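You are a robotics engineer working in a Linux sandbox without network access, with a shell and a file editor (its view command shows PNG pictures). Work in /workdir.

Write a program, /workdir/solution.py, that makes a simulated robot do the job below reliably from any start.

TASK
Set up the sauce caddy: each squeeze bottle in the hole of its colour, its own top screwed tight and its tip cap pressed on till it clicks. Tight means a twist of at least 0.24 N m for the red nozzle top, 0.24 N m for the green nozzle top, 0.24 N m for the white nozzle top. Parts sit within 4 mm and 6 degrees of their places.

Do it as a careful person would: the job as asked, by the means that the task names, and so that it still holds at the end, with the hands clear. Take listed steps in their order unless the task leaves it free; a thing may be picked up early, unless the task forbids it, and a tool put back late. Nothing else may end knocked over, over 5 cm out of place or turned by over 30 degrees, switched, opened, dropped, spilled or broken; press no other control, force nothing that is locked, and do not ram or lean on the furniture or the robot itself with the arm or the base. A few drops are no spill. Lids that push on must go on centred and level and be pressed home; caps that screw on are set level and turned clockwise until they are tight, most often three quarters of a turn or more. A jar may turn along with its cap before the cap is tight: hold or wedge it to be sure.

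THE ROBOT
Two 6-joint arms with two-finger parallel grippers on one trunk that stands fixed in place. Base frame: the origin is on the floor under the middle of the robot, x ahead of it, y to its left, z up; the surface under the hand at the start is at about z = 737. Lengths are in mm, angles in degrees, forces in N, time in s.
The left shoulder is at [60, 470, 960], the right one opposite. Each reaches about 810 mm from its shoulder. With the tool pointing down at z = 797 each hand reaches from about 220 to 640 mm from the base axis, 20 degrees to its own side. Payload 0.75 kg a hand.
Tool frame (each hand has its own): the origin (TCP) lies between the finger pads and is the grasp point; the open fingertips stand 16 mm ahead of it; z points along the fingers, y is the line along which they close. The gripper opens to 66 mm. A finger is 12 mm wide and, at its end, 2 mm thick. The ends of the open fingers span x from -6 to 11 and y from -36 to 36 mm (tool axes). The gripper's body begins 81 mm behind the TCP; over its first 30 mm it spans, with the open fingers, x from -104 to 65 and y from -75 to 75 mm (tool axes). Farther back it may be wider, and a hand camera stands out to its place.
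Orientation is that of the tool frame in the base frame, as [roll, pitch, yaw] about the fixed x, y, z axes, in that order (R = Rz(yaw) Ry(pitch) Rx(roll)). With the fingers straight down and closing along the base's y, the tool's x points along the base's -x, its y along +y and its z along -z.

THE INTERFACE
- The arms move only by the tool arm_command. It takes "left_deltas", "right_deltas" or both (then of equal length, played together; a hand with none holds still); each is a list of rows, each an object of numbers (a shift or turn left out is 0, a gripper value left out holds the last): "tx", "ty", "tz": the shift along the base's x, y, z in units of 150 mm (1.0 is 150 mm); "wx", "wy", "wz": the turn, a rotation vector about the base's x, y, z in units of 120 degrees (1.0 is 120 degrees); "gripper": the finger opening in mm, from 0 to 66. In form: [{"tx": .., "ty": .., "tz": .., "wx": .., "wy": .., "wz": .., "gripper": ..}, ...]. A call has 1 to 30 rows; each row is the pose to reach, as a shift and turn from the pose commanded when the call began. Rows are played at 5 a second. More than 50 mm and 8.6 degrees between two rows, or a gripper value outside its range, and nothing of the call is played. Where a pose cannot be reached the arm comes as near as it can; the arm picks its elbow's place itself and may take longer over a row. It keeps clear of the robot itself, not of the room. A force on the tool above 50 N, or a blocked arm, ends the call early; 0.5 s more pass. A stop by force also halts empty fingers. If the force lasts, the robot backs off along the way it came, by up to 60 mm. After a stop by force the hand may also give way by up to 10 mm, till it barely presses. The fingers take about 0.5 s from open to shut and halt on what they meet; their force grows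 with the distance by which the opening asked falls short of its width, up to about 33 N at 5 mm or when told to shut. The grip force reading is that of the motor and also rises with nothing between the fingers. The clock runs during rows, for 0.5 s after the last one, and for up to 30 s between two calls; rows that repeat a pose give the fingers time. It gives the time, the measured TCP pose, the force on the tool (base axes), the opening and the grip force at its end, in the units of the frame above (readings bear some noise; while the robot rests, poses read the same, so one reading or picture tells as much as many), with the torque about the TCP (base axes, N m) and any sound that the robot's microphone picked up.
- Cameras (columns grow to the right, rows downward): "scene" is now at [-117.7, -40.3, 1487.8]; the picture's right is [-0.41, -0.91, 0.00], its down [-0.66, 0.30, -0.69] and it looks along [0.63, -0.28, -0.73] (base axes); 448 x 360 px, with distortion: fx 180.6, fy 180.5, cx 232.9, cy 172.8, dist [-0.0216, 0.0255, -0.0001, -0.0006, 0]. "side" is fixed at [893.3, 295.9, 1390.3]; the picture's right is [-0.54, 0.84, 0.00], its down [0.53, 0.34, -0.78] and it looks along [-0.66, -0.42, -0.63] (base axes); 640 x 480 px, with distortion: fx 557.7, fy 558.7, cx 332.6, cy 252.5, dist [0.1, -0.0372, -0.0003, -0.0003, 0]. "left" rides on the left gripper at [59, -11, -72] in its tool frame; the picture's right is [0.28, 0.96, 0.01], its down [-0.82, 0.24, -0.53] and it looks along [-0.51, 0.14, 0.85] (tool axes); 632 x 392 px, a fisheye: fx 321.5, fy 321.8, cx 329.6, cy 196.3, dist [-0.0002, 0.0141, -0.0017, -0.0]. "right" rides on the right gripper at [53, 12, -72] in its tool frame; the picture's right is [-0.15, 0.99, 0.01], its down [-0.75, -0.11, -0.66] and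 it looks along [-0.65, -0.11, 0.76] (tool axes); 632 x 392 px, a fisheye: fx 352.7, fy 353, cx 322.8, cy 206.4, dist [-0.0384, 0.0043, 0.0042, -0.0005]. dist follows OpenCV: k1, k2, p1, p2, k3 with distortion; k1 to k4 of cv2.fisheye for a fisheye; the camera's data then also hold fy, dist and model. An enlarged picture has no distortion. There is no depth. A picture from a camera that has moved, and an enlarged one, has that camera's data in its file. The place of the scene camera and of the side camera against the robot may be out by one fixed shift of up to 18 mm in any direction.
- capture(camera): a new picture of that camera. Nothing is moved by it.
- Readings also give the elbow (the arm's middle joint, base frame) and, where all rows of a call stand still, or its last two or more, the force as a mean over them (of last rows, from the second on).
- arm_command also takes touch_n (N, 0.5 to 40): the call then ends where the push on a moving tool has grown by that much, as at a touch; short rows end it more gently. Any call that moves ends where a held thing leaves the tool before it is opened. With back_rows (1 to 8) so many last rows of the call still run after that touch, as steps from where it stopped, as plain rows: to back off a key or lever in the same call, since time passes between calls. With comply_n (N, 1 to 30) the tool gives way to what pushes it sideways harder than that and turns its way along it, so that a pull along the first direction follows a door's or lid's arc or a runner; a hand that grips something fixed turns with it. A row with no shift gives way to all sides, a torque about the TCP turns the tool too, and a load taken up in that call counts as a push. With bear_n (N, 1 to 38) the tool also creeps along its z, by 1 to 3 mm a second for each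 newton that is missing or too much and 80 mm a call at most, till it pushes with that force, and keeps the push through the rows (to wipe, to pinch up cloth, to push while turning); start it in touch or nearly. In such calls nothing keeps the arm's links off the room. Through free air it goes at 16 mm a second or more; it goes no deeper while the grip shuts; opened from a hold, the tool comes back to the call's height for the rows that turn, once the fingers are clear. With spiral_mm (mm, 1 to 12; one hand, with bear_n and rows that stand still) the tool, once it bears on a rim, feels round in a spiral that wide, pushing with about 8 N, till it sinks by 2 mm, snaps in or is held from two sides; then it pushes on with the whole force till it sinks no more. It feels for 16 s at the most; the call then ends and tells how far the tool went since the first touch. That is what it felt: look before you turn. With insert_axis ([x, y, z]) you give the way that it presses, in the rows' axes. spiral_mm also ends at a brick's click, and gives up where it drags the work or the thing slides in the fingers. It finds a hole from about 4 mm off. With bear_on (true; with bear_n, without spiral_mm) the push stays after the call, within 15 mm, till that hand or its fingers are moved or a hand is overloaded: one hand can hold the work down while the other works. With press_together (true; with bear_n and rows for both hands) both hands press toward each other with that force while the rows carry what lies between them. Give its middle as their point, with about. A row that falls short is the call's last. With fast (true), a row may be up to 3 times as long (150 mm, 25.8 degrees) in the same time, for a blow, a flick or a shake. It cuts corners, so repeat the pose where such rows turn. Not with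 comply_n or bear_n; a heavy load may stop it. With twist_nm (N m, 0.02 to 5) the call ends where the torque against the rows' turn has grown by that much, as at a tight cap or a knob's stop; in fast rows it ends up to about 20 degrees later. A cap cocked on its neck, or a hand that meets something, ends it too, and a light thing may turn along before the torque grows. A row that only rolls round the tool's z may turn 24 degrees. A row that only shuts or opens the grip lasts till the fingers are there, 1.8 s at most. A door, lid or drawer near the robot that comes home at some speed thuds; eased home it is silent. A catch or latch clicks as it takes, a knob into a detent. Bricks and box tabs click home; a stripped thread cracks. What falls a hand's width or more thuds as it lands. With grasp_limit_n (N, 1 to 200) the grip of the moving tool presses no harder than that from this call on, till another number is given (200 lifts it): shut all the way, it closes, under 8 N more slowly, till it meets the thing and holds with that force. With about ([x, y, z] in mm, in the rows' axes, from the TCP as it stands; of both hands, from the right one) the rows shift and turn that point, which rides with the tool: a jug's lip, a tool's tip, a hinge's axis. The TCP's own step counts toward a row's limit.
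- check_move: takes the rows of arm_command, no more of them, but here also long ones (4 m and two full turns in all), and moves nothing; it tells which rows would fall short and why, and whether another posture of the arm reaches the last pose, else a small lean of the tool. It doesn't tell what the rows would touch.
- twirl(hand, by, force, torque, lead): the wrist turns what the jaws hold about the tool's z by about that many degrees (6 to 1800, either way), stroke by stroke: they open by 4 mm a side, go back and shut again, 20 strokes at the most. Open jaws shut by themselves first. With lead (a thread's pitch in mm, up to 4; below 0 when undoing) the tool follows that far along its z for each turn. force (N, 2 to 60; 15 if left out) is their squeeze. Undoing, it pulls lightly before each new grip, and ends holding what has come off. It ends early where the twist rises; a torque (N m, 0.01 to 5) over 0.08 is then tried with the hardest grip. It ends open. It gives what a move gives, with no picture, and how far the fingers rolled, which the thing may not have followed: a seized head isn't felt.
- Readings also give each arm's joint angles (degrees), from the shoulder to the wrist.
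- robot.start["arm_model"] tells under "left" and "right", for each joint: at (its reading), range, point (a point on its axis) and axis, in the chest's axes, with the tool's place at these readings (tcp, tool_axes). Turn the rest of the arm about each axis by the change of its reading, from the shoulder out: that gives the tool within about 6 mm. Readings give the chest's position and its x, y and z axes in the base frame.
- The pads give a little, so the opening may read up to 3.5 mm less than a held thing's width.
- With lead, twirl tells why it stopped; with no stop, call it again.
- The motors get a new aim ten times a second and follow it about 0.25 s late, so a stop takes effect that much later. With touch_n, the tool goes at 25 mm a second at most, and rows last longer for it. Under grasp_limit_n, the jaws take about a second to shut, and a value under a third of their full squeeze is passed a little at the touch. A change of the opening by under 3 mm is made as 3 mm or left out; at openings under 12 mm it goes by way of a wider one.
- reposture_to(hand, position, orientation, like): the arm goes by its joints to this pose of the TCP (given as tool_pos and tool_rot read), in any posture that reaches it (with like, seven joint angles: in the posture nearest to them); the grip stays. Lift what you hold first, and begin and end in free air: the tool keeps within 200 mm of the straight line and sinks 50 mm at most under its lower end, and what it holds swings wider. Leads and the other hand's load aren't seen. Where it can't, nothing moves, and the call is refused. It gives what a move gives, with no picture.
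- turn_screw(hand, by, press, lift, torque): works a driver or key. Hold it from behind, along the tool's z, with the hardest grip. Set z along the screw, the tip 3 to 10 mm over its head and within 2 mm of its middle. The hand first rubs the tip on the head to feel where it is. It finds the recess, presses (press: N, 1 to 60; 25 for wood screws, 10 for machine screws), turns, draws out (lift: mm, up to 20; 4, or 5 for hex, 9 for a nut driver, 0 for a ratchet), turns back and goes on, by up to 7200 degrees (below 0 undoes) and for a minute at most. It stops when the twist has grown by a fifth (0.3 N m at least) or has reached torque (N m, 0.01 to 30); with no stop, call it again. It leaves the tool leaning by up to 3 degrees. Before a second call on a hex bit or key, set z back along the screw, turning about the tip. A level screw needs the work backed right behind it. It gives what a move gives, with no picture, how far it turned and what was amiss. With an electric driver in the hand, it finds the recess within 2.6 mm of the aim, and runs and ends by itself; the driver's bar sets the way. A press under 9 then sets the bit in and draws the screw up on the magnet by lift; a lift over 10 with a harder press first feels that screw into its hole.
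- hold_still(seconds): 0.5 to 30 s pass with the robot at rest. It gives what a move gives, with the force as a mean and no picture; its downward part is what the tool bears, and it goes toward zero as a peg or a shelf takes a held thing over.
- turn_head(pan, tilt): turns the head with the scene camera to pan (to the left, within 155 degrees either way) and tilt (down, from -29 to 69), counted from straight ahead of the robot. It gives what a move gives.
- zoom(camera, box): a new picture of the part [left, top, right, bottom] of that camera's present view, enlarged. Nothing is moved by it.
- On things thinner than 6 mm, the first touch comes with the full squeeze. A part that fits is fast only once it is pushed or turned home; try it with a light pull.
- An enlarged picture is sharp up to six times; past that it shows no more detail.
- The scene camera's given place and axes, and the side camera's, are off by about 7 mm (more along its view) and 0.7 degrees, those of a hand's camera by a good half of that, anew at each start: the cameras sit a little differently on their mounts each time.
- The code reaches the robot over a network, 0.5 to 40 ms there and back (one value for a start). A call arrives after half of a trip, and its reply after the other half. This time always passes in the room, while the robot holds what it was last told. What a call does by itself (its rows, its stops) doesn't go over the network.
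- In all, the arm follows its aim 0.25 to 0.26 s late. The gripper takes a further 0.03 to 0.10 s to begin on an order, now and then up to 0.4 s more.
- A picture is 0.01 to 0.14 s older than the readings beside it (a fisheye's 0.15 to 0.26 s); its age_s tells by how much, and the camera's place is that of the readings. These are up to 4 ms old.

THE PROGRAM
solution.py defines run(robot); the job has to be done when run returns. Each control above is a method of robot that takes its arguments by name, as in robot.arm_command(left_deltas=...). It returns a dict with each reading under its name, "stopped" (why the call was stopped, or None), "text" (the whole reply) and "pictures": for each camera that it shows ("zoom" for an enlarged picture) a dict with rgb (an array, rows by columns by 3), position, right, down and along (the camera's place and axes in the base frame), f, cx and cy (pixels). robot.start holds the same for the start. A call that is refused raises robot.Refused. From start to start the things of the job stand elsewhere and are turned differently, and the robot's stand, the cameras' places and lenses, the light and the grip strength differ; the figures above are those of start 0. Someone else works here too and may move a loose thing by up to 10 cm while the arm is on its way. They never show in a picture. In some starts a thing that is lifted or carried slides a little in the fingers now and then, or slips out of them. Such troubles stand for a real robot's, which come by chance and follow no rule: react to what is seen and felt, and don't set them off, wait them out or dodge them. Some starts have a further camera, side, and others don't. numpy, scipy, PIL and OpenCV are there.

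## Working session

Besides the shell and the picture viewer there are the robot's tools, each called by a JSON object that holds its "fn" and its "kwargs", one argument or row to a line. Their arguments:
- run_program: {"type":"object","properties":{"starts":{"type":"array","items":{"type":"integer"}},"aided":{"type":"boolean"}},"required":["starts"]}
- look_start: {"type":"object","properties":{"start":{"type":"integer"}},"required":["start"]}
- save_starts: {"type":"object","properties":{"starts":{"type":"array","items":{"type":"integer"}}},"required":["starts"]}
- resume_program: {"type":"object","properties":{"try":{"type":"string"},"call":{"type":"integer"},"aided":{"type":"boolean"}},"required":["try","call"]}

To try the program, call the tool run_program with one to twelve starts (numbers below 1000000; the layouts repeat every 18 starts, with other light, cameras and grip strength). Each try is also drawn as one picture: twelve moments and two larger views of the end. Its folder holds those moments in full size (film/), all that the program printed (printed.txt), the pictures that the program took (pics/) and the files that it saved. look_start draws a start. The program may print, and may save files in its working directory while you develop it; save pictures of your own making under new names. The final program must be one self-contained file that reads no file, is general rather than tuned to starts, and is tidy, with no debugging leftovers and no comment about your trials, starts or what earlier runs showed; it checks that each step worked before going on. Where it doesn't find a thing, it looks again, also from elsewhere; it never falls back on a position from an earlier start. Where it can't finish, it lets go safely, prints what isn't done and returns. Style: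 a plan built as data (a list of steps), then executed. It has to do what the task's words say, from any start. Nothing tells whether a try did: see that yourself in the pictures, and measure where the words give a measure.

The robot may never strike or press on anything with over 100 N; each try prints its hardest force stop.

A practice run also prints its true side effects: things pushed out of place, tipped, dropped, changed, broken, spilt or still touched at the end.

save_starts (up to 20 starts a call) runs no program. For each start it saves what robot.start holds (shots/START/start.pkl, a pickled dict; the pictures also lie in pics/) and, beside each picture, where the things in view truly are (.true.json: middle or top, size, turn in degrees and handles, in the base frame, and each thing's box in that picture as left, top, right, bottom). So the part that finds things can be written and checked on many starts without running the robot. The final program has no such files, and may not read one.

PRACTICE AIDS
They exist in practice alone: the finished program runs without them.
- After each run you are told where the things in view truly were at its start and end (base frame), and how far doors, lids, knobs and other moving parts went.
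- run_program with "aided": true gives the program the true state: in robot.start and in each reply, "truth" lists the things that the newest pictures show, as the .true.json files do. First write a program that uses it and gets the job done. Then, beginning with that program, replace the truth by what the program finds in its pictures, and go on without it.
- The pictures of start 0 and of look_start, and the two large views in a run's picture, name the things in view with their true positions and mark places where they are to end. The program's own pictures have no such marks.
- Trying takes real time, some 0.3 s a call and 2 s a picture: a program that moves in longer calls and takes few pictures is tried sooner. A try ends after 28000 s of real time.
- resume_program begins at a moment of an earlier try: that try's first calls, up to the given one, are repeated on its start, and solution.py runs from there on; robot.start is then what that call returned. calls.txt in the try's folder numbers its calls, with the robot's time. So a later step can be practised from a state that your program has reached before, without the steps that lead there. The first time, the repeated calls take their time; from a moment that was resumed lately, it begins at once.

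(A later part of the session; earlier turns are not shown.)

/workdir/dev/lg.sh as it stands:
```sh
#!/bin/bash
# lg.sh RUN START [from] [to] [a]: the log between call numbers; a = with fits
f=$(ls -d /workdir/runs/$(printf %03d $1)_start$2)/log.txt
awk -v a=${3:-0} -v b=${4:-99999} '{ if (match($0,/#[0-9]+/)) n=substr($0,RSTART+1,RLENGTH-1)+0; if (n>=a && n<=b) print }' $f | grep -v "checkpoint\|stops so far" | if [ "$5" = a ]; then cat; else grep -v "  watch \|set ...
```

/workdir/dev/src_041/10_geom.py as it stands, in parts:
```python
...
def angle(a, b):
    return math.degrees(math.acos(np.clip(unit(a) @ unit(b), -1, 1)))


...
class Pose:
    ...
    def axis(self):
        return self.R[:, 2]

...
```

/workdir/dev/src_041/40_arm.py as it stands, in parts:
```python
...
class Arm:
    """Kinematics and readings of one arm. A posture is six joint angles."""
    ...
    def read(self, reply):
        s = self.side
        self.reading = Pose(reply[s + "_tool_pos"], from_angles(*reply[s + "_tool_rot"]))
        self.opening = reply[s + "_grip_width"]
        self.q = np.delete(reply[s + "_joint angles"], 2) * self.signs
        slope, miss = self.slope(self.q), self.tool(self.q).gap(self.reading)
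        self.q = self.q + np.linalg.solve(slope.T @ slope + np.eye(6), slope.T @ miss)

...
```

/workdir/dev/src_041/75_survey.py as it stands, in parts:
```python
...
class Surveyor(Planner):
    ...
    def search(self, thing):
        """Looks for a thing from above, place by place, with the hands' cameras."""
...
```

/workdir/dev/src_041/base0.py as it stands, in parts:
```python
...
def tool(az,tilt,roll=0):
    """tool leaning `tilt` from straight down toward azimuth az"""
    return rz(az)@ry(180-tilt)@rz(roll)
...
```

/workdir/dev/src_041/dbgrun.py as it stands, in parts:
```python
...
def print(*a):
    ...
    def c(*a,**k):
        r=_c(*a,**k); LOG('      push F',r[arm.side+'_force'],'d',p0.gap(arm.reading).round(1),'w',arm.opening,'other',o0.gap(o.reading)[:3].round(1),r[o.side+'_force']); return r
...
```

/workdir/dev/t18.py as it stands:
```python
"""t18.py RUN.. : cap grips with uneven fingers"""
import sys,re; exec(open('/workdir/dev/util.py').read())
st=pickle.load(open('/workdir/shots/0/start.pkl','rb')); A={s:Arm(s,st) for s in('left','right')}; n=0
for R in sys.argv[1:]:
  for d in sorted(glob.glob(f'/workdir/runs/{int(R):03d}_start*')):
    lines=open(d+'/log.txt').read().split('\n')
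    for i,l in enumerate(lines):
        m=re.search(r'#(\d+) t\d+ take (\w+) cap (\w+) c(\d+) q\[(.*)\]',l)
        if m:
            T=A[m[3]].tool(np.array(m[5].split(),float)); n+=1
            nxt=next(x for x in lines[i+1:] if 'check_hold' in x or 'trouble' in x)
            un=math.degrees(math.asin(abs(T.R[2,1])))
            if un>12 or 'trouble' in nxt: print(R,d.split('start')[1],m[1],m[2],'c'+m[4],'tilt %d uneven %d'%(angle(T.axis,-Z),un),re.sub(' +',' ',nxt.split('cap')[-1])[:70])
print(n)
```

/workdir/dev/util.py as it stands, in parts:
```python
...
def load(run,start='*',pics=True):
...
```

```bash
cd /workdir && cat dev/src/60_rig.py dev/src/70_plan.py
```

```text
# ---------------------------------------------------------------- moving and looking

TABLE_HEIGHT = 737.0  # roughly; the true height is measured


class Trouble(Exception):
    """A step did not work out."""


def centred(shape, pose):
    return Pose(pose(shape.middle), pose.R)


def stretched(across, along, axis):
    """Covariance with one spread across an axis and another along it."""
    return across ** 2 * np.eye(3) + (along ** 2 - across ** 2) * np.outer(axis, axis)


def stacked(shift, tilt):
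    return np.block([[shift, np.zeros((3, 3))], [np.zeros((3, 3)), tilt]])


class Rig:
    """The robot with its estimate of itself and of the things."""
    JOINT_ERROR, JOINT_PLAY = np.array([1.3, 0.6, 0.6, 3.2, 1.6, 2.6]), np.array([0.04, 0.05, 0.08, 0.15, 0.15, 0.15])

    def __init__(self, robot):
        self.robot, self.belief, self.things = robot, Belief(), []
        self.left, self.right = self.arms = Arm("left", robot.start), Arm("right", robot.start)
        self.head, self.balance = View(robot.start["pictures"]["scene"]), np.ones(3)
        self.floor, self.clicks = Thing("face of the board", None), 0
        self.belief.put(self.floor, Pose([440, 0, TABLE_HEIGHT + BOARD[2]]), [0.01, 0.01, 10, 0.4, 0.4, 0.01])
        self.belief.put("scene", Pose(), [9, 9, 12, 0.6, 0.6, 0.6])
        for arm in self.arms:
            self.belief.put((arm, "error"), np.zeros(6), self.JOINT_ERROR)
            self.belief.put((arm, "play"), np.zeros(6), self.JOINT_PLAY)
            self.belief.put((arm, "mount"), Pose(), [2.5, 2.5, 7, 0.25, 0.25, 0.25])

    def other(self, arm):
        return self.left if arm is self.right else self.right

    # where things truly are

    def error(self, arm):
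        return self.belief[arm, "error"] + self.belief[arm, "play"]

    def posture(self, arm):
        return arm.q + self.error(arm)

    def pose(self, item):
        """The estimated true pose of an arm's tool or of a thing."""
        if item is None:
            return Pose()
        if isinstance(item, Arm):
            return item.tool(self.posture(item))
        return self.pose(item.parent) @ self.belief[item]

    def relative(self, thing, base):
        return self.pose(base).inv @ self.pose(thing)

    def camera(self, arm):
        """The estimated true pose of an arm's camera, or of the scene camera for None."""
        if arm is None:
            return self.head.pose @ self.belief["scene"]
        return self.pose(arm) @ arm.mount @ self.belief[arm, "mount"]

    def place(self, thing, parent, pose, spread):
        """Starts the estimate of a thing afresh, from its pose in the parent's frame."""
        thing.parent, thing.known = parent, True
        self.belief.put(thing, pose, np.full(6, 0.01))
        self.unsettle(thing, spread[:3], spread[3:])

    def hand_over(self, thing, parent, shift=0.5, tilt=1.0):
        """From now on the thing moves with another parent."""
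        self.belief.rebase(thing, lambda: self.pose(parent).inv @ self.pose(thing))
        thing.parent = parent
        self.unsettle(thing, shift, tilt)

    def unsettle(self, thing, shift, tilt):
        """The thing may have shifted along the room's axes, and turned about its middle."""
        lever = np.eye(6)
        lever[:3, 3:] = np.cross(self.belief[thing].R @ thing.shape.middle, np.eye(3)).T * math.pi / 180
        lever = lever @ stacked(*[self.pose(thing.parent).R.T] * 2)
        self.belief.loosen(thing, lever @ np.diag(np.square(np.r_[np.ones(3) * shift, np.ones(3) * tilt])) @ lever.T)

    # moving

    def call(self, control, **arguments):
        reply = getattr(self.robot, control)(**arguments)
        self.clicks += any(sound in str(reply.get("heard")) for sound in ("snap", "click"))
        for arm in self.arms:
            before = arm.q
            arm.read(reply)
            self.belief.fade((arm, "play"), np.exp(-np.abs(arm.q - before) / 3), self.JOINT_PLAY)
        return reply

    def command(self, arm, steps, opening=None, **options):
        """Plays rows, each a shift and turn from the present aim."""
        rows = [dict(zip(("tx", "ty", "tz", "wx", "wy", "wz"), map(float, step / np.repeat([150, 120], 3))))
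                for step in steps]
        if opening is not None:
            rows[0]["gripper"] = float(opening)
        reply = self.call("arm_command", **{arm.side + "_deltas": rows}, **options)
        if reply["stopped"]:
            arm.lead = arm.softness(arm.q)[0]
        return reply

    def grip(self, arm, opening, **options):
        return self.command(arm, np.zeros((2, 6)), opening, **options)

    def follow(self, arm, path, **options):
        """Takes the arm through true postures; gives the last reply."""
        aims = arm.aims([q - self.error(arm) for q in path])
        start, poses = arm.tool(aims[0]), []
        for a, b in zip(aims, aims[1:]):
            gap = arm.tool(a).gap(arm.tool(b))
            count = int(max(norm(gap[:3]) / 42, norm(gap[3:]) / 7.5)) + 1
            poses += [arm.tool(q) for q in np.linspace(a, b, count + 1)[1:]]
        poses.append(poses[-1])
        before = arm.q
        for mark in range(0, len(poses), 30):
            reply = self.command(arm, [start.gap(pose) for pose in poses[mark:mark + 30]], **options)
            start = poses[mark:mark + 30][-1]
            if reply["stopped"]:
                return reply
        arm.note_move(before, aims[-1])
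        return reply

    def swivel(self, arm, posture):
        """Goes to a near posture joint by joint, as the wrist must to pass its straight position."""
        before, aim = arm.q, arm.aims([posture - self.error(arm)])[-1]
        self.call("reposture_to", hand=arm.side, position=list(arm.tool(aim).p), orientation=to_angles(arm.tool(aim).R),
                  like=list(np.insert(aim * arm.signs, 2, 0)))
        arm.note_move(before, aim)

    def line(self, arm, start, pose, step=8.0):
        """Postures along the straight way from a posture to a pose, or None if the arm can't go there."""
        here, path = arm.tool(start), [start]
        gap = here.gap(pose)
        count = int(max(norm(gap[:3]) / step, norm(gap[3:]) * 4 / step)) + 1
        for share in np.arange(1, count + 1) / count:
            q = arm.nearest(here.nudged(share * gap), path[-1])
            if q is None or np.abs(q - path[-1]).max() > 12 + step:
                return None
            path.append(q)
        return path[1:]

    def glide(self, arm, pose, step=8.0, **options):
        path = self.line(arm, self.posture(arm), pose, step)
        if path is None:
            raise Trouble(f"the {arm.side} arm can't reach that far")
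        return self.follow(arm, path, **options)

    def trace(self, arm, poses):
        """Takes the tool through poses that lie close together, one a row."""
        path = [self.posture(arm)]
        for pose in poses:
            path += self.line(arm, path[-1], pose) or [None]
            if path[-1] is None:
                raise Trouble(f"the {arm.side} arm can't reach that far")
        return self.follow(arm, path[1:])

    def settle(self, arm, pose, across, along, tilt, axis=None, point=(0, 0, 0), tries=6):
        """Brings a point of the tool to within some slack of its goal, moving only the joints that help.

        The slack grows with each try, and has doubled after `tries`."""
        axis = pose.axis if axis is None else axis
        weigh = stacked(stretched(across ** -0.5, along ** -0.5, axis), stretched(tilt ** -0.5, 0.6, axis))
        for done in range(2 * tries + 1):
            q = self.posture(arm)
            miss = weigh @ (arm.tool(q) @ Pose(point)).gap(pose @ Pose(point))
            if norm(miss) < 1 + (done / tries) ** 3 or done == 2 * tries:
                return norm(miss)
            plans, slope = [], weigh @ arm.slope(q, point)
            for used in list(product((0, 1), repeat=6))[1:]:
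                step = np.linalg.solve((slope * used).T @ (slope * used) + 0.02 * np.eye(6), (slope * used).T @ miss)
                step = np.where(np.abs(step) > arm.SCATTER / 2, step, 0)
                plans.append((norm(slope @ step - miss) ** 2 + norm(slope * (step != 0) * arm.SCATTER) ** 2
                              + 99 * (not step.any()), step))
            step = min(plans, key=lambda plan: plan[0])[1]
            run_up = np.sign(step) * np.where(np.abs(step) < 3 * arm.SCATTER, 3 * arm.SCATTER, 0)
            self.follow(arm, [q - run_up] * 2 * bool(run_up.any()) + [q + step] * 2)

    def relax(self, arm, opening=None, **options):
        """Takes the leads off, so that friction holds the joints where they are; may work the fingers too."""
        aim = arm.aim
        arm.lead = np.zeros(6)
        return self.command(arm, [arm.tool(aim).gap(arm.tool(arm.aim))] * 2, opening, **options)

    def roll(self, arm, degrees, push=0.0):
        """Turns the hand about its own axis, pushing down if asked to; gives the twist that it feels."""
        start, rows = arm.tool(arm.aim), int(abs(degrees) / 23) + 1
        arm.lead = arm.lead + arm.strain(arm.q, -push * Z)
        pushed = arm.tool(arm.aim)
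        steps = [start.gap(pushed @ Pose(R=rz(degrees * min(i / rows, 1)))) for i in range(not push, rows + 3)]
        return self.command(arm, steps)[arm.side + "_torque"][2]

    # looking

    def picture(self, arm, point=None, radius=None):
        """A picture from an arm's camera or the scene camera, enlarged about a point if one is given."""
        name, lens = (arm.side, arm.lens) if arm else ("scene", self.head)
        pose = self.camera(arm)
        if point is not None:
            at = lens.pose(pose.inv(point))
            half = np.clip(radius * lens.scale(at), lens.size[0] / 12, None) * np.array([1, 1 if arm else 0.8])
            margin = np.minimum(half, lens.size / 2)
            middle = np.clip(lens.project(at), margin, lens.size - margin)
        if point is None or half[0] > 0.3 * lens.size[0]:
            picture = self.robot.capture(camera=name)["pictures"][name]
        else:
            box = [int(round(v)) for v in np.r_[middle - half, middle + half]]
            picture = self.robot.zoom(camera=name, box=box)["pictures"]["zoom"]
        return View(picture if arm else balanced(picture, self.balance), pose, arm)

    def doubt(self, arm, shape, where):
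        """Covariance, in the room's axes, of a shape's middle and turn as a camera will find them."""
        axes = stacked(*[self.camera(arm).R] * 2)
        return axes @ self.belief.doubt(lambda: self.camera(arm).inv @ centred(shape, where())) @ axes.T

    def measure(self, view, shape, colour, where, covers=(), least=0.47, gate=5.0, spread=None):
        """Fits a shape near where it should be and takes the result in; gives the fit, or None."""
        view.pose = self.camera(view.arm)
        doubt = spread ** 2 * np.eye(6) if spread else self.doubt(view.arm, shape, where)
        fit = locate(view, shape, colour, where(), doubt, covers)
        if fit.score < least:
            return None
        seen = view.pose.inv @ centred(shape, fit.pose)
        blur = norm(seen.p) / view.focal[0]
        depth = (0.002 + 0.25 * (blur + 0.6) / min(shape.size, 100)) * norm(seen.p)
        floor = stacked(stretched(0.08 + 0.15 * blur, depth, unit(seen.p)),
                        (0.15 + 15 * blur / shape.size) ** 2 * np.eye(3))
        axes = stacked(*[view.pose.R] * 2)
        info = axes.T @ fit.info @ axes
        surprise = self.belief.observe(lambda: self.camera(view.arm).inv @ centred(shape, where()), seen,
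                                       np.linalg.solve(np.eye(6) + info @ floor, info), gate)
        return fit if surprise <= gate else None

    def whole(self, thing):
        """A thing and the parts that are fast on it."""
        return [thing] + [part for other in self.things if other.fastened and other.parent is thing
                          for part in self.whole(other)]

    def figure(self, thing):
        parts = [(part.shape, self.relative(part, thing)) for part in self.whole(thing)[1:]]
        return Joined(thing.shape, parts) if parts else thing.shape

    def covers(self, thing, seen_by):
        """What may hide a part of a thing from an arm's camera, or from the scene camera."""
        covers = [(other.shape, self.pose(other)) for other in self.things
                  if other.known and other not in self.whole(thing)]
        for arm in self.arms:
            covers.append((Fingers(arm.opening), self.pose(arm)))
            covers += [(solid, solid.pose) for solid in arm.bulk(self.posture(arm), 8) if not seen_by]
        return covers

    def in_view(self, arm, thing, posture):
        """How many points of a thing's contour an arm's camera would see from a posture."""
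        now, arm.q = arm.q, posture - self.error(arm)
        lens, frame = arm.lens, arm.lens.pose @ self.camera(arm).inv
        covers = [(shape, frame @ pose) for shape, pose in self.covers(thing, arm)]
        arm.q = now
        return lens.shows(lens.trace(thing.shape.contour(frame @ self.pose(thing), lens.eye), covers)[1], 12).sum()

    def check(self, view, thing, **options):
        """Measures a thing in a picture that is already taken."""
        return self.measure(view, self.figure(thing), thing.colour, lambda: self.pose(thing),
                            self.covers(thing, view.arm), **options)

    def sight(self, arm, thing, **options):
        """Takes an enlarged picture of a thing and measures it there."""
        shape = self.figure(thing)
        spread = math.sqrt(np.linalg.eigvalsh(self.doubt(arm, shape, lambda: self.pose(thing))[:3, :3])[-1])
        view = self.picture(arm, self.pose(thing)(shape.middle), 0.55 * shape.size + 2.5 * spread + 3)
        return self.check(view, thing, **options)

    def sight_fingers(self, arm):
        """Finds how the camera truly sits on its hand."""
        view = self.picture(arm, self.pose(arm)(5 * Z), arm.opening / 2 + 16)
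        return self.measure(view, Fingers(arm.opening), "dark", lambda: self.pose(arm), least=0.6)


# ---------------------------------------------------------------- room to move

def skin(low, high, spacing):
    """Points all over the surface of a box."""
    grid = np.array(list(product(*[np.linspace(a, b, int((b - a) / spacing) + 2) for a, b in zip(low, high)])))
    return grid[((grid == low) | (grid == high)).any(1)]


def bent(q, side):
    """A posture with its wrist well off the straight position, to one side."""
    return np.r_[q[:4], math.copysign(max(abs(q[4]), 17.9), side), q[5]]


class Planner(Rig):
    """Finds postures and ways that keep the arms clear of everything."""
    STAND = [((-260, -620, 0), (186, 620, 838), False), ((-270, -40, 830), (-190, 40, 1500), True),
             ((-30, 380, 830), (150, 560, 1010), True), ((-30, -560, 830), (150, -380, 1010), True)]
    BODY_POINTS, FOREARM_POINTS = np.vstack([skin(*box, 30) for box in Arm.BODY]), skin(*Arm.FOREARM, 45)
    FINGER_POINTS = np.linspace(Fingers.CORNERS[:-1], Fingers.CORNERS[1:], 3).reshape(-1, 3)

    def __init__(self, robot):
        super().__init__(robot)
        self.furniture = [Solid(Pose(), (140, -900, 0), (1000, 900, TABLE_HEIGHT + 165))]
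        self.chance, self.whim = np.random.default_rng(0), 0.0  # the whim varies the choices after a failure
        self.caution = 0.0  # more room round the things, for plans that are made in advance
        self.home = {arm: arm.postures(Pose([300, 430 * arm.sign, 1130], pointing(-10 * arm.sign, 0)))[0]
                     for arm in self.arms}

    def carried(self, thing, item):
        return thing is item or thing.parent is item or (isinstance(thing.parent, Thing)
                                                         and self.carried(thing.parent, item))

    @contextmanager
    def cautious(self):
        self.caution = 3.5
        try:
            yield
        finally:
            self.caution = 0.0

    def held(self, arm):
        return next((thing for thing in self.things if thing.parent is arm), None)

    def idle(self):
        return [arm for arm in self.arms if not self.held(arm)]

    def arm_solids(self, arm, q, opening):
        solids, tool = arm.bulk(q, self.caution), arm.tool(q)
        for i, side in product(range(3), ([1, 1, 1], [1, -1, 1])):
            corners = (np.vstack(Fingers.CORNERS[i:i + 2]) + Y * opening / 2) * side
            solids.append(Solid(tool, corners.min(0), corners.max(0)))
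        return solids

    def obstacles(self, arm, without=()):
        """All that the arm could run into, but for some things (with what they carry) or the other arm."""
        solids = [Solid(Pose(), *solid, pad=self.caution) for solid in self.STAND] + self.furniture
        for thing in self.things:
            if thing.known and not any(self.carried(thing, item) for item in (arm, *without)):
                vague = thing.parent is self.floor and not thing.inspected and thing.shape is not CADDY
                solids += [Solid(self.pose(thing), *solid, pad=self.caution + 3 * vague)
                           for solid in thing.shape.solids]
        for other in self.arms:
            if other is not arm and other not in without:
                solids += self.arm_solids(other, self.posture(other), other.opening)
        return solids

    def load(self, arm):
        """Points on what the hand holds, in its own frame."""
        return np.vstack([np.zeros((0, 3))] + [(self.pose(arm).inv @ self.pose(thing))(thing.shape.hull)
                                               for thing in self.things if thing.known and self.carried(thing, arm)])

    def room(self, arm, postures, solids, opening=None, load=()):
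        """For each posture, how near the arm and its load come to any of the solids."""
        finger = self.FINGER_POINTS + Y * (arm.opening if opening is None else opening) / 2
        hand = np.vstack([self.BODY_POINTS, finger, finger * [1, -1, 1], np.reshape(load, (-1, 3))])
        _, fore, tool = arm.links(np.atleast_2d(postures))
        points = np.concatenate([local @ R.transpose(0, 2, 1) + p[:, None]
                                 for local, (p, R) in ((hand, tool), (self.FOREARM_POINTS, fore))], 1)
        least = np.full(len(points), 60.0)
        for solid in solids:
            near = solid.distance(tool[0] - 90 * tool[1][..., 2]) < 330
            near |= solid.distance(fore[0] + 150 * fore[1][..., 2]) < 230
            if near.any():
                least[near] = np.minimum(least[near], solid.distance(points[near]).min(1))
        return least

    def options(self, arm, pose, margin=6.0):
        """The usable postures for a pose, each with a measure of how awkward it is."""
        return [(q, max(0, 22 - abs(q[4])) + max(0, abs(q[3]) - 60) / 8 + max(0, abs(q[5]) - 100) / 15
                 + max(0, 42 - q[2]) / 2)
                for q in arm.postures(pose, margin) if abs(q[3]) < 110 and abs(q[4]) > 10]

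    def sweep(self, arm, start, goal):
        """Postures from one to another. While the wrist passes its straight position, the other joints rest."""
        stops, path = [start, goal], []
        if start[4] * goal[4] < 0:
            straight = start + (goal - start) * start[4] / (start[4] - goal[4])
            stops[1:1] = [bent(straight, q[4]) for q in stops]
        for a, b in zip(stops, stops[1:]):
            path += list(np.linspace(a, b, math.ceil(np.abs((b - a) / [2.5, 2.5, 3.5, 6, 6, 7]).max()) + 1)[1:])
        return path

    def route(self, arm, goal, wanted=30.0):
        """Postures on a way to the goal that keeps `wanted` clear, or as nearly as its ends allow."""
        start, solids, load = self.posture(arm), self.obstacles(arm), self.load(arm)
        ends = self.room(arm, [start, goal], solids, load=load)
        low, high = np.min([start, goal, arm.LOW + 15], 0), np.max([start, goal, arm.HIGH - 15], 0)
        rise = np.array([0, -1, 0, 0, 1, 0])
        ways = [[start + a * rise, goal + b * rise]
                for a, b in sorted(product((0, 7, 15, 25), repeat=2), key=sum)]
        ways += [[start + a * rise, self.home[arm], goal + b * rise] for a, b in product((0, 10, 25), repeat=2)]
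        ways += [[q + self.chance.normal(size=6) * [10, 8, 12, 10, 15, 15] + 12 * rise for q in (start, goal)]
                 for _ in range(60)]
        best = -math.inf, None
        for vias in ways:
            path = [start]
            for q in [bent(via, via[4]) for via in np.clip(vias, low, high)] + [goal]:
                path += self.sweep(arm, path[-1], q)
            tcp = arm.links(path)[2][0]
            needed = np.minimum(wanted, np.minimum(*[end - 3 + 0.15 * np.linalg.norm(tcp - tcp[i], axis=1)
                                                     for end, i in zip(ends, (0, -1))]))
            spare = ((self.room(arm, path, solids, load=load) - needed) / np.maximum(needed, 6)).min()
            best = max(best, (spare, path), key=lambda item: item[0])
            if spare >= 0:
                break
        if best[0] < -0.5:
            raise Trouble(f"the {arm.side} arm finds no clear way")
        return best[1]

    def travel(self, arm, goal):
        for i, (_, piece) in enumerate(groupby(self.route(arm, goal), lambda q: q[4] > 0)):
            piece = [q for q in piece if abs(q[4]) > 10]
            if i:
                self.swivel(arm, piece[0])
            if piece and (self.follow(arm, piece)["stopped"] or np.abs(self.posture(arm) - piece[-1]).max() > 20):
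                raise Trouble(f"the {arm.side} arm was held up on its way")
        if norm(self.pose(arm).p - arm.tool(goal).p) > 5:
            self.follow(arm, [goal])

    def parked(self, arm):
        return np.abs(self.posture(arm) - self.home[arm]).max() < 10

    def park(self, arm):
        if not self.parked(arm):
            self.travel(arm, self.home[arm])

    def make_room(self, arm):
        """Parks the other arm unless it holds something."""
        if not self.held(self.other(arm)):
            self.park(self.other(arm))

    def choose(self, arm, candidates, solids, opening, least=3.0, load=(), near=None):
        """Of (cost, poses in a row) the cheapest that can be passed with room to spare: (cost, postures) or None."""
        ranked = []
        for cost, poses in candidates:
            for q, awkward in self.options(arm, poses[0]):
                detour = 0 if near is None else np.abs(q - near).sum() / 25
                ranked.append((cost + awkward + detour + self.whim * self.chance.random(), q, poses))
        best = None
        for cost, q, poses in sorted(ranked, key=lambda item: item[0]):
            if best and cost >= best[0]:
                break
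            row = [q]
            for pose in poses[1:]:
                row.append(arm.nearest(pose, row[-1], 5))
                if row[-1] is None or np.abs(row[-1] - row[-2]).max() > 50:
                    break
            else:
                between = np.linspace(row[:-1] or row, row[1:] or row, 4).reshape(-1, 6)
                room = self.room(arm, between, solids, opening, load).min()
                cost += max(0, least + 12 - room) * 1.5 + sum(max(0, 42 - q[2]) / 2 for q in row[1:2])
                if room >= least and (not best or cost < best[0]):
                    best = cost, row
        return best
```

```bash
cd /workdir && dev/lg.sh 41 77 80 112 a | head -70; python3 dev/t18.py 34 35 36 41; ls runs/041_start77 | grep ck_ | head -20
```

```text
 #81 t135 travel -> right [18. 52. 54. 1. 55. -2.]
 watch 4 1.8s cc:80/81 rb:78/78 gb:74/73 wb:65/65 rt:74/76 gt:80/78 wt:71/72 rc:73/75 gc:65/57 wc:63/62
 v030 #86 right green cap ok 0.74 n118 s1.3 moved [1.7 0.7 -2.1 -0.5 0.3 0. ] d163 0.3s
 #86 t135 inspect -> green cap [683. -245. 758.] ax [0.29 0.96 -0.01]
 #86 t135 shift green cap
 #86 t135 take green cap right c58 q[26. 65. 42. -25. 53. 55.] tilt 30
 #88 t144 travel -> right [27. 58. 48. -26. 53. 55.]
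 watch 4 1.5s cc:80/81 rb:78/78 gb:74/73 wb:65/65 rt:74/76 gt:76/78 wt:71/72 rc:74/75 gc:- wc:-
 v031 #93 right green cap ok 0.69 n104 s1.6 moved [0.4 1.5 -1.1 0.8 -0.1 1.1] d130 0.3s
 err [-3.7 -4.4 1.5] tilt 90/89.7
 settle right (1.0, 1.2, 1.5) [1.6 -1.4 -2.7] -> [0.5 0.2 0. -0. 0.2 0.2] in 5 miss 0.5
== #101 t156 trouble: the green cap is not rightly between the fingers
 #105 t167 travel -> right [9. -21. 97. 0. 103. -1.]
 watch 4 1.7s cc:80/81 rb:78/78 gb:74/73 wb:65/65 rt:74/76 gt:80/78 wt:70/72 rc:67/75 gc:19/57 wc:64/62
== #109 t167 trouble: the green cap is not where it should be
35 45 333 green c48 tilt 0 uneven 0  is not where it should be
35 50 1012 white c41 tilt 0 uneven 0  is not where it should be
ck_10.txt
ck_1011.txt
ck_1049.txt
ck_1078.txt
ck_1127.txt
ck_1142.txt
ck_1182.txt
ck_1219.txt
ck_125.txt
ck_1260.txt
ck_1297.txt
ck_151.txt
ck_343.txt
ck_369.txt
ck_382.txt
ck_431.txt
ck_537.txt
ck_591.txt
ck_611.txt
ck_663.txtTraceback (most recent call last):
  File "/workdir/dev/t18.py", line 6, in <module>
    lines=open(d+'/log.txt').read().split('\n')
          ~~~~^^^^^^^^^^^^^^
FileNotFoundError: [Errno 2] No such file or directory: '/workdir/runs/036_start47/log.txt'
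```

```bash
cd /workdir && cat dev/src/75_survey.py; cat dev/src/dbgrun.py | head -90
```

```text
# ---------------------------------------------------------------- keeping track of the things

Kit = namedtuple("Kit", "bottle top cap")
HOLE_DEPTH = CADDY.PLATE - CADDY.FLOOR
TABLE_HUE = np.array([1.04, 1, 0.92])  # a warm grey, to which the scene camera is balanced
LIKELY, FAIR, SURE = 0.22, 0.37, 0.45  # merits of a find
# heights on its base: where a part meets it, where it rests and where it is home; how near it must be set
Joint = namedtuple("Joint", "mouth rest home slack")
JOINTS = {TOP: Joint(132.0, 125.5, 119.5, 0.8), CAP: Joint(47.0, 37.2, 35.7, 0.5)}


class Surveyor(Planner):
    """Finds the things, first from afar and then from near."""

    def __init__(self, robot):
        super().__init__(robot)
        self.board, self.caddy, self.holes, self.missed = None, Thing("caddy", CADDY), {}, set()
        self.kits = {colour: Kit(Thing(f"{colour} bottle", BOTTLE, colour), Thing(f"{colour} top", TOP, colour),
                                 Thing(f"{colour} cap", CAP, colour)) for colour in COLOURS}
        self.things = [self.caddy] + [thing for things in zip(*self.kits.values()) for thing in things]

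    def middle(self, thing):
        return self.pose(thing)(thing.shape.middle)

    def nearest_arm(self, point):
        return min(self.arms, key=lambda arm: norm(point - arm.shoulder))

    def hole(self, bottle):
        return self.pose(self.caddy) @ Pose(self.holes[bottle.colour])

    def in_hole(self, bottle, height):
        """Whether a bottle stands in its hole with its foot at most that high over the plate."""
        pose = self.hole(bottle).inv @ self.pose(bottle)
        return norm(pose.p[:2]) < 5 and angle(pose.axis, Z) < 6 and pose.p[2] < height

    def stowed(self, bottle):
        return bottle.known and not isinstance(bottle.parent, Arm) and self.in_hole(bottle, 5 - HOLE_DEPTH)

    def panorama(self, pan=0.0, tilt=52.0):
        self.call("turn_head", pan=pan, tilt=tilt)
        self.head = View(self.robot.capture(camera="scene")["pictures"]["scene"])
        table = self.head.sample(self.head.rgb, level_grid(self.pose(self.floor), 340, 640, 10)) + 1.0
        self.balance = np.clip(np.median(TABLE_HUE * table[..., 1:2] / table, (0, 1)), 0.8, 1.25)
        points = np.array(list(product((320, 570), (-390, 0, 390), [self.pose(self.floor).p[2] + 20])))
        return View.stitched([self.picture(None, point, 0.25 * norm(point - self.head.eye)) for point in points])

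    def survey(self, pan=0.0):
        """Looks at everything with the scene camera, and seeks afresh what has left its place."""
        view = self.panorama(pan)
        if self.board is None:
            self.furnish(view)
        while self.missed:
            self.missed.pop().known = False
        for thing in self.things:
            if not thing.fastened and not (thing.known and self.confirm(view, thing)):
                self.seek(view, thing, SURE if thing.known or thing.losses > 1 else LIKELY)
        self.furnish(view)

    def furnish(self, view):
        """Sets up the table, the board and the space behind it, where the leaflet may stand."""
        view.pose, floor = self.camera(view.arm), self.pose(self.floor)
        board = find_board(view, floor.p[2]) or self.board
        if board is None:
            raise Trouble("the board is not in sight")
        self.board = board = floor @ Pose((floor.inv(board.p)) * [1, 1, 0], rz(heading(board.R[:, 0])))
        self.furniture = [Solid(board, (-2000, -230, -100), (2000, 1000, -BOARD[2] - 5)),
                          Solid(board, (-BOARD[0], -BOARD[1], -50), (*BOARD[:2], -5))]
        back = board @ Pose([0, BOARD[1] + 20, -BOARD[2]], axis_turn(1, 2, -20))
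        walls = [Solid(back, (x, 0, 0), (x + 70, 200, 300)) for x in range(-350, 350, 70)]
        self.furniture += [wall for wall in walls
                           if all(wall.distance(self.middle(thing)) > 20 for thing in self.things if thing.known)]

    def confirm(self, view, thing, **options):
        """Whether a wide picture shows a thing where it should be."""
        view.pose = self.camera(view.arm)
        part = view.part(self.middle(thing), self.figure(thing).reach + 40)
        self.unsettle(thing, [1, 1, 0.1], [0.1, 0.1, 0.5])
        fit = part and self.check(part, thing, **options)
        if fit and not view.arm:
            view.pose = self.camera(None)
            score = min(fit.score, self.spot(view, thing, self.pose(thing)) or 1)
            thing.clarity = score * (score > SURE)
        return fit

    def spot(self, view, thing, pose):
        """How well a wide picture shows a thing at a pose; None if it would be mostly hidden there."""
        shape, covers = self.figure(thing), self.covers(thing, view.arm)
        part, contour = view.part(pose(shape.middle), shape.reach + 20), shape.contour(pose, view.eye)
        if part and part.shows(part.trace(contour, covers)[1]).sum() > np.clip(0.6 * len(contour.points), 45, 130):
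            return locate(part, shape, thing.colour, pose, np.diag([9, 9, 9, 2, 2, 2]), covers).score

    def watch(self):
        """Makes sure with the scene camera that nothing has been moved."""
        views, gone = [], []
        for thing in self.things:
            if thing.clarity and thing.parent in (self.floor, self.caddy) and self.caddy not in gone:
                hull = self.pose(thing)(thing.shape.hull)
                views += [view for view in views if view.shows(view.project(hull), 10).all()][:1] \
                    or [self.picture(None, self.middle(thing), 240)]
                share = 0.5 if thing.shape in JOINTS else 0.7
                if (self.spot(views[-1], thing, self.pose(thing)) or 1) < share * thing.clarity:
                    gone.append(thing)
        if gone:
            self.lose(*gone)

    def travel(self, arm, goal):
        super().travel(arm, goal)
        self.watch()

    def seats(self, part):
        """Where else than on the board a part may be, as (parent, pose on it)."""
        bottle, top, _ = self.kits[part.colour]
        if part is bottle:
            return [(self.caddy, Pose(hole - HOLE_DEPTH * Z)) for hole in CADDY.HOLES if self.caddy.known]
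        possible = bottle.known and (part is top or top.fastened)
        return [(bottle if part is top else top, Pose(JOINTS[part.shape].rest * Z))] * possible

    def seek(self, view, thing, least):
        """Looks for a thing all over a wide picture, and takes a find of more than the least merit; gives the merit."""
        view.pose = self.camera(view.arm)
        merit, parent, pose, spread = self.best_caddy(view) if thing is self.caddy else self.best_part(view, thing)
        if merit > least:
            pose, thing.inspected = self.pose(parent).inv @ pose, False
            thing.doubtful = merit < SURE and parent is self.floor
            self.place(thing, parent, pose, spread)
            if not self.confirm(view, thing, least=0.3, spread=4):
                self.place(thing, parent, pose, np.minimum(spread, [8, 8, 8, 20, 20, 20]))
        return merit

    def best_caddy(self, view):
        """The best find of the caddy, as (merit, parent, pose, spread)."""
        parts = [(part.shape, self.relative(part, self.caddy)) for part in self.things[1:]
                 if part.known and self.carried(part, self.caddy)]
        fit = find_caddy(view, Joined(CADDY, parts), self.board, self.holes and self.pose(self.caddy))
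        if fit.score < 0.58:
            return 0, None, None, None
        self.holes = self.holes or dict(zip(label_colours(view, fit.pose), CADDY.HOLES))
        middle = view.on_plane(view.project(fit.pose(CADDY.middle)), self.board.p[2] + CADDY.PLATE)
        pose = Pose(middle - CADDY.middle, rz(heading(fit.pose.R[:, 0])))
        return fit.score, self.floor, pose, [40, 40, 0.5, 0.1, 0.1, 4]

    def best_part(self, view, part):
        """The best find of a part, on a seat or lying about, as (merit, parent, pose, spread)."""
        finds = [(0, None, None, None)]
        for base, seat in self.seats(part):
            pose = self.pose(base) @ seat
            if view.sample(view.colour(part.colour), pose(part.shape.hull)).mean() > 0.2:
                finds.append((3 * ((self.spot(view, part, pose) or 0) - 0.42), base, pose, [1] * 6))
        others = [(other.shape, self.pose(other)) for other in self.things
                  if other.known and not self.carried(other, part) and (other.shape, part.shape) != (CADDY, BOTTLE)]
        fingers = [(Fingers(arm.opening), self.pose(arm)) for arm in self.arms if arm is view.arm]
        for leans, weight in zip(RESTS[part.shape], (1, 0.85)):
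            if max(find[0] for find in finds) < (0.5 if part.shape is BOTTLE else FAIR):
                merit, fit = find_part(view, self.figure(part), part.colour, leans, self.board, others, fingers)
                finds += [(weight * merit, self.floor, *self.rest_of(view, part.shape, fit.pose))] if fit else []
        return max(finds, key=lambda find: find[0])

    def rest_of(self, view, shape, seen):
        """How a part that was seen from afar lies on what is below it, and how surely."""
        R, middle = settled(shape, seen.axis), seen(shape.middle)
        for _ in range(3):
            pose = resting(shape, R, support(self.board, middle, 0.7 * shape.radius))
            middle = view.on_plane(view.project(seen(shape.middle)), pose(shape.middle)[2])
        if -14 < (np.abs(self.board.inv(middle)[:2]) - BOARD[:2]).max() < 10 + shape.radius:
            return pose, [40, 40, 5, 8, 8, 20]
        return pose, [40, 40, 0.4, 0.5, 0.5, 20]

    def face(self, arm, point, distances, headings, rolls, clear):
        """Takes an arm's camera to where it sees a point; gives whether it could."""
        ahead, candidates = heading(point - arm.shoulder), []
        for far, off, roll, tilt in product(distances, headings, rolls, range(0, 70, 10)):
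            R = pointing(ahead + off, tilt, roll)
            cost = tilt / 10 + abs(off - headings[0]) / 10 + (far - distances[0]) / 20
            candidates.append((cost, [Pose(point - R @ (arm.mount.p + far * unit([-0.4, 0, 1])), R)]))
        way = self.choose(arm, candidates, self.obstacles(arm), 66, clear, near=self.posture(arm))
        if way:
            self.travel(arm, way[1][0])
        return bool(way)

    def calibrate(self, arm):
        """Learns an arm's errors from its own fingers and from views of the caddy."""
        self.make_room(arm)
        self.grip(arm, 40)
        seen, fingers = 0, False
        for off, roll in (0, 180), (-35, -80), (35, 80), (0, 0), (-20, 130), (20, -130):
            headings = off, off - 15, off + 15
            if seen < 3 and self.face(arm, self.middle(self.caddy), (280, 340, 400), headings, [roll], 45):
                seen += bool(self.sight(arm, self.caddy))
                fingers = fingers or self.sight_fingers(arm)
        if seen < 2:
            self.caddy.known = False
            raise Trouble(f"the {arm.side} camera doesn't find the caddy")

    def search(self, thing):
        """Looks for a thing from above, place by place, with the hands' cameras."""
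        merit = LIKELY
        for along in sorted((-300, -100, 100, 300), reverse=thing.shape is not BOTTLE):
            point = self.board([along, 0, 0])
            arm = self.nearest_arm(point)
            self.make_room(arm)
            if self.face(arm, point, (330, 380), (0, -30, 30), (0, 180), 45):
                merit = max(merit, self.seek(self.picture(arm), thing, merit))
            if merit > SURE:
                break
        if not thing.known:
            raise Trouble(f"the {thing.name} is nowhere to be seen")

    def inspect(self, thing):
        """Finds from near how a part lies, and for a cap which of its ends is open."""
        arm = self.nearest_arm(self.middle(thing))
        self.make_room(arm)
        self.grip(arm, 66)
        if not self.face(arm, self.middle(thing), (170, 210, 260), (0, -30, 30, -60, 60), (0, 180), 25):
            raise Trouble(f"the {thing.name} is out of reach")
        shape = self.figure(thing)
        view = self.picture(arm, self.middle(thing), shape.reach + 15)
        usual, rare = (find_near(view, shape, thing.colour, self.middle(thing), leans, self.covers(thing, arm))
                       for leans in RESTS[thing.shape])
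        fit = rare if rare.score > usual.score + 0.05 else usual
        for pose, spread in self.rest_of(view, thing.shape, fit.pose), (fit.pose, [3] * 6):
            self.place(thing, self.floor, self.pose(self.floor).inv @ pose, np.minimum(spread, 5))
            if self.check(view, thing, least=max(0.47, 0.85 * fit.score)):
                thing.inspected, thing.doubtful = True, False
                return
        self.lose(thing)

    def find_again(self, arm, thing, shift=(1.5, 1.5, 0.5), tilt=1.0):
        """Measures a thing that should not have moved much."""
        for slack in 1, 4:
            self.unsettle(thing, np.multiply(slack, shift), slack * tilt)
            if self.sight(arm, thing):
                return
        self.lose(thing)

    def find_whole(self, arm, part, slack):
        """Measures a bottle, which may have shifted and leant, by one of its parts."""
        bottle = self.kits[part.colour].bottle
        for factor in 1, 5:
            self.unsettle(bottle, factor * slack * (1 - Z / 2), factor * slack)
            self.unsettle(part, 0.3 * (factor - 1), factor - 1)
            if self.sight(arm, part):
                return
        self.lose(part)

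    def miss(self, thing):
        """Marks a thing to be sought afresh; till then its last place is kept clear."""
        thing = self.kits[thing.colour].bottle if thing.fastened else thing
        thing.clarity, thing.losses = 0.0, thing.losses + 1
        self.missed.add(thing)

    def lose(self, *things):
        for thing in things:
            self.miss(thing)
        raise Trouble(f"the {things[0].name} is not where it should be")

NAMES={BOTTLE:'%s squeeze bottle',TOP:'%s nozzle top',CAP:'%s tip cap'}
def now(job): return '#%d t%.0f'%(job.robot.n,job.robot.state.get('time_s',0))
def err(job,thing):
    t=job.robot.last_truth.get('wooden sauce caddy' if thing.shape is CADDY else NAMES[thing.shape]%thing.colour)
    if t and 'centre' in t: return 'err %s tilt %s/%.1f'%((job.pose(thing)([0,0,33] if thing.shape is CADDY else thing.shape.middle)-t['centre']).round(1),t.get('tilt'),angle(job.pose(thing).axis,Z))
    return ''
def traced(cls,name,before=None,after=None):
    f=getattr(cls,name)
    def g(s,*a,**k):
        if before: LOG('  '+now(s),name,before(s,*a,**k))
        r=f(s,*a,**k)
        if after: LOG('  '+now(s),name,'->',after(s,r,*a,**k))
        return r
    setattr(cls,name,g)
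def rel(P): return '%s lean %.1f'%(P.p.round(1),angle(P.axis,Z))
traced(Handler,'take',lambda s,t,w:'%s %s c%.0f q%s tilt %.0f'%(t.name,w.arm.side,w.cost,w.postures[1].round(),angle(w.arm.tool(w.postures[1]).axis,-Z)),lambda s,r,t,w:'width %.1f'%w.arm.opening)
traced(Handler,'shift',lambda s,t,w:t.name)
traced(Handler,'let_go',lambda s,t,p:'%s at %s q%s'%(t.name,rel(s.pose(p).inv@s.pose(t)),t.parent.q.round()))
traced(Handler,'check_hold',None,lambda s,r,a,t:'%s slid %.1f mid %s ax %s w%.1f'%(t.name,r,s.belief[t](t.shape.middle).round(1),s.belief[t].axis.round(2),a.opening))
traced(Fitter,'sits_on',None,lambda s,r,t,b,h:'%s %s %s (<%.1f)'%(r,t.name,rel(s.relative(t,b)),h))
traced(Fitter,'stroke',None,lambda s,r,a,t:'twist %.2f q5 %.0f h %.1f'%(r,a.q[5],s.belief[t].p[2]))
traced(Fitter,'push',None,lambda s,r,a,*x:'F %d clicks %d'%(r,s.clicks))
traced(Surveyor,'seek',None,lambda s,r,v,t,l:'%s %.2f %s'%(t.name,r,r>l and (t.parent.name,s.middle(t).round(),err(s,t))))
traced(Surveyor,'inspect',None,lambda s,r,t:'%s %s ax %s'%(t.name,s.middle(t).round(),s.pose(t).axis.round(2)))
traced(Surveyor,'calibrate',None,lambda s,r,a:'%s %s'%(a.side,s.belief[a,'error']))
traced(Planner,'travel',None,lambda s,r,a,g:'%s %s'%(a.side,g.round()))
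_spot,_watch,SP=Surveyor.spot,Surveyor.watch,[]
def spot(s,view,thing,pose):
    r=_spot(s,view,thing,pose); SP.append('%s:%s'%(thing.name[0]+thing.name.split()[-1][0],'-' if r is None else '%d/%d'%(100*r,100*thing.clarity)))
    if r is not None and r<0.75*thing.clarity:
        im=np.ascontiguousarray(view.rgb[...,::-1]); im=cv2.resize(im,None,fx=2,fy=2)
        for u in view.trace(s.figure(thing).contour(pose,view.eye),s.covers(thing,view.arm))[1]: cv2.circle(im,(int(u[0]*16+4),int(u[1]*16+4)),6,(255,0,255),-1,cv2.LINE_AA,3)
        cv2.imwrite('w%04d_%s.jpg'%(s.robot.n,SP[-1][:2]),im)
    return r
def watch(s):
    SP.clear(); n=s.robot.n; t0=time.process_time()
    try: _watch(s)
    finally: LOG('    watch',s.robot.n-n,'%.1fs'%(time.process_time()-t0),*SP)
Surveyor.spot,Surveyor.watch=spot,watch
_sight=Rig.sight
def sight(s,arm,thing,**k):
    r=_sight(s,arm,thing,**k); e=err(s,thing)
    if e: LOG('       ',e)
    return r
Rig.sight=sight
_trace=Rig.trace
def trace(s,arm,poses):
    r=_trace(s,arm,poses); t=s.held(arm)
    LOG('  '+now(s),'trace short by',s.pose(arm).gap(poses[-1]).round(1),'F',r[arm.side+'_force'],'hole '+rel(s.hole(t).inv@s.pose(t)) if t and t.shape is BOTTLE else ''); return r
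Rig.trace=trace
_roll=Rig.roll
def roll(s,arm,degrees,*a,**k):
    return _roll(s,arm,degrees,*a,**k)
Rig.roll=roll
_print=print; JOB=[]
def print(*a):
    m=' '.join(map(str,a)); LOG('==',now(JOB[0]),m)
    if m.startswith(('trouble','not done','all three')):
        _print(now(JOB[0]),m[:150])
        if m.startswith('trouble'):
            if not isinstance(a[1],Trouble):
                import traceback; LOG(traceback.format_exc()); _print('EXC',traceback.format_exc()[-300:])
            DBG['troubles']=DBG.get('troubles',0)+1
            if DBG['troubles']>=MAX_TROUBLES: raise SystemExit
    else: dump(JOB[0])
_init=Job.__init__
def init(s,robot): _init(s,robot); JOB.append(s)
Job.__init__=init
_run=run; MAX_TROUBLES=10
def run(robot):
    try:
        if 'CK' in globals():
            job,=restore(robot); JOB.append(job); plan=make_plan(job); execute(job,plan); attempt(job.clear_hands); print('not done:',[s.title for s in plan if not s.done()])
        else: _run(Logged(robot))
    except SystemExit: _print('gave up')
    except Exception:
        import traceback; LOG(traceback.format_exc()); _print(traceback.format_exc()[-400:])
_push=Fitter.push
def push(s,arm,*a):
    _c=s.command; p0=arm.reading; o=s.other(arm); o0=o.reading
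    def c(*a,**k):
        r=_c(*a,**k); LOG('      push F',r[arm.side+'_force'],'d',p0.gap(arm.reading).round(1),'w',arm.opening,'other',o0.gap(o.reading)[:3].round(1),r[o.side+'_force']); return r
    s.command=c
    try: return _push(s,arm,*a)
    finally: del s.command
Fitter.push=push
```

```bash
cd /workdir && cat > dev/t19.py <<'EOF'
"""t19.py RUN.. : cap grips, by the angle between the closing line and the cap's axis"""
import sys,re,os; exec(open('/workdir/dev/util.py').read())
st=pickle.load(open('/workdir/shots/0/start.pkl','rb')); A={s:Arm(s,st) for s in('left','right')}; n=0
for R in sys.argv[1:]:
  for d in sorted(glob.glob(f'/workdir/runs/{int(R):03d}_start*')):
    if not os.path.exists(d+'/log.txt'): continue
    lines=open(d+'/log.txt').read().split('\n'); ax={}
    for i,l in enumerate(lines):
        m=re.search(r'inspect -> (\w+) cap \[(.*)\] ax \[(.*)\]',l)
        if m: ax[m[1]]=np.array(m[3].split(),float),m[2]
        m=re.search(r'#(\d+) t\d+ take (\w+) cap (\w+) c(\d+) q\[(.*)\]',l)
        if m:
            T=A[m[3]].tool(np.array(m[5].split(),float)); n+=1
            nxt=next(x for x in lines[i+1:] if 'check_hold' in x or 'trouble' in x)
            a=ax.pop(m[2],None)
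            if a is None: continue
            end=abs(T.R[:,1]@a[0])
            if end>0.5 or 'trouble' in nxt or int(m[4])>45: print(R,d.split('start')[1],m[1],m[2],'c'+m[4],a[1],'tilt %d end %.2f along %.2f'%(angle(T.axis,-Z),end,T.axis@a[0]),re.sub(' +',' ',nxt.split('cap')[-1])[:70])
print(n)
EOF
python3 dev/t19.py 32 33 34 35 37 38 39 41
```

```text
32 1 295 green c52  342. -179.  757. tilt 10 end 0.02 along 0.01  slid 3.4 mid [ 3.6 -0.1 13.9] ax [-1. 0.03 0. ] w12.7
32 3 545 red c42  584. -427.  758. tilt 1 end 0.01 along 0.00  is not where it should be
32 4 115 green c50  340. -218.  753. tilt 1 end 1.00 along 0.00  slid 2.7 mid [ 0.8 0.3 11.9] ax [-0. -1. 0.01] w18.4
32 4 527 red c53  605. -272.  753. tilt 10 end 0.00 along -0.00  slid 1.0 mid [ 1.9 0. 13.2] ax [ 1. -0. -0.] w13.0
32 6 525 red c50  637. -248.  760. tilt 29 end 0.01 along -0.50  slid 4.7 mid [ 2.2 -0.1 13.1] ax [ 0.87 0.03 -0.49] w13.1
32 8 239 green c61  543. -199.  758. tilt 10 end 0.01 along -0.00  slid 1.5 mid [ 2.1 0. 11.8] ax [ 1. -0. 0.01] w12.8
32 8 380 red c55  527. -137.  758. tilt 0 end 1.00 along -0.01  slid 3.4 mid [ 2.4 -0.4 14.2] ax [-0.01 1. 0.01] w18.3
32 9 400 red c50 359.  21. 753. tilt 10 end 0.01 along 0.00  slid 2.2 mid [ 0.6 0.2 12.4] ax [ 1. -0.02 0.03] w13.3
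34 0 624 red c46  416. -293.  756. tilt 15 end 0.01 along -0.26  slid 1.7 mid [ 2.1 -0.1 13. ] ax [ 0.97 -0.01 -0.26] w13.2
34 13 179 green c48  540. -191.  750. tilt 10 end 0.01 along 0.00  slid 1.9 mid [ 1.2 0. 13.9] ax [ 1. 0.01 -0.02] w12.8
34 15 667 red c46  489. -423.  757. tilt 15 end 0.01 along -0.26  slid 2.8 mid [ 2.1 -0.1 11.9] ax [ 0.97 0.01 -0.25] w12.9
34 15 973 white c50  236. -335.  757. tilt 9 end 0.01 along 0.01  slid 0.6 mid [ 4.4 0. 13. ] ax [-1. -0. -0.] w13.3
34 2 335 green c50  555. -119.  767. tilt 30 end 0.01 along -0.50  slid 4.7 mid [ 4.1 -0.1 16.3] ax [ 0.87 0.04 -0.49] w12.9
34 2 968 white c57  584. -156.  766. tilt 10 end 0.01 along 0.01  slid 3.2 mid [ 2.1 0.1 15.8] ax [ 1. -0. 0.01] w12.6
34 5 93 green c60  685. -245.  757. tilt 40 end 1.00 along -0.01  slid 1.0 mid [ 1.7 -0.4 14.4] ax [0. 1. 0.02] w18.2
34 5 868 white c71  669. -211.  756. tilt 45 end 0.00 along 0.70  slid 2.6 mid [ 4.3 0.1 13.6] ax [-0.69 0.03 0.72] w12.6
34 6 663 red c47  636. -247.  760. tilt 14 end 0.02 along -0.25  slid 1.6 mid [ 1. -0. 11.9] ax [ 0.96 0.01 -0.26] w13.1
35 37 352 green c50  340. -178.  757. tilt 10 end 0.00 along 0.01  slid 2.9 mid [ 5.4 0.1 13.2] ax [-1. -0.01 0.03] w13.3
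35 40 220 green c47  350. -217.  754. tilt 0 end 1.00 along -0.00  slid 3.4 mid [ 2.5 0.3 12.1] ax [ 0.02 -1. -0.02] w18.5
35 44 252 green c47  541. -199.  756. tilt 1 end 0.01 along 0.01  slid 1.6 mid [ 1.8 -0. 9.7] ax [ 1. -0. 0.01] w13.0
35 44 375 red c52  526. -136.  756. tilt 1 end 1.00 along 0.01  slid 0.8 mid [ 3.8 -0.7 9.9] ax [-0.01 1. 0. ] w18.3
35 45 333 green c48  336. -265.  752. tilt 0 end 0.01 along 0.00  is not where it should be
35 45 426 green c54  424. -231.  754. tilt 10 end 0.02 along 0.00  slid 1.7 mid [ 5.9 -0. 12.8] ax [-1. 0.01 -0.03] w13.2
35 45 565 red c51 361.  24. 755. tilt 0 end 1.01 along -0.00  slid 5.9 mid [ 2.9 -0.4 11.6] ax [ 0.02 1. -0.04] w18.4
35 52 848 white c51  625. -195.  746. tilt 20 end 0.00 along 0.32  slid 1.5 mid [ 2.7 -0.2 11.2] ax [-0.94 -0. 0.35] w13.0
35 53 632 red c49  228. -335.  754. tilt 14 end 0.01 along -0.26  slid 1.7 mid [ 1.1 -0. 11.8] ax [ 0.97 0.01 -0.25] w12.8
41 70 919 white c50  625. -196.  745. tilt 21 end 0.00 along 0.34  slid 1.1 mid [ 1.9 -0.1 12.1] ax [-0.94 0. 0.34] w13.2
41 72 619 red c46  417. -293.  754. tilt 15 end 0.00 along -0.26  slid 1.0 mid [ 2.3 -0. 12.6] ax [ 0.97 0.01 -0.25] w12.9
41 73 357 green c51  340. -179.  756. tilt 9 end 0.00 along 0.01  slid 1.9 mid [ 4.5 -0. 13.1] ax [-1. -0. -0.03] w12.8
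41 74 393 green c53  554. -118.  766. tilt 30 end 0.00 along -0.51  slid 1.4 mid [ 2.4 0. 13.2] ax [ 0.86 0. -0.52] w12.9
41 74 1050 white c60  583. -156.  767. tilt 9 end 0.01 along -0.01  slid 2.0 mid [ 2.7 0.1 13.2] ax [ 1. -0.02 -0. ] w12.9
41 76 202 green c47  340. -219.  753. tilt 0 end 1.00 along 0.00  slid 5.6 mid [ 0.7 0. 12.6] ax [-0.02 -1. 0.03] w18.2
41 77 86 green c58  683. -245.  758. tilt 29 end 1.00 along 0.01  is not rightly between the fingers
41 77 676 white c61  667. -206.  756. tilt 23 end 0.01 along 0.33  has slipped
156
```

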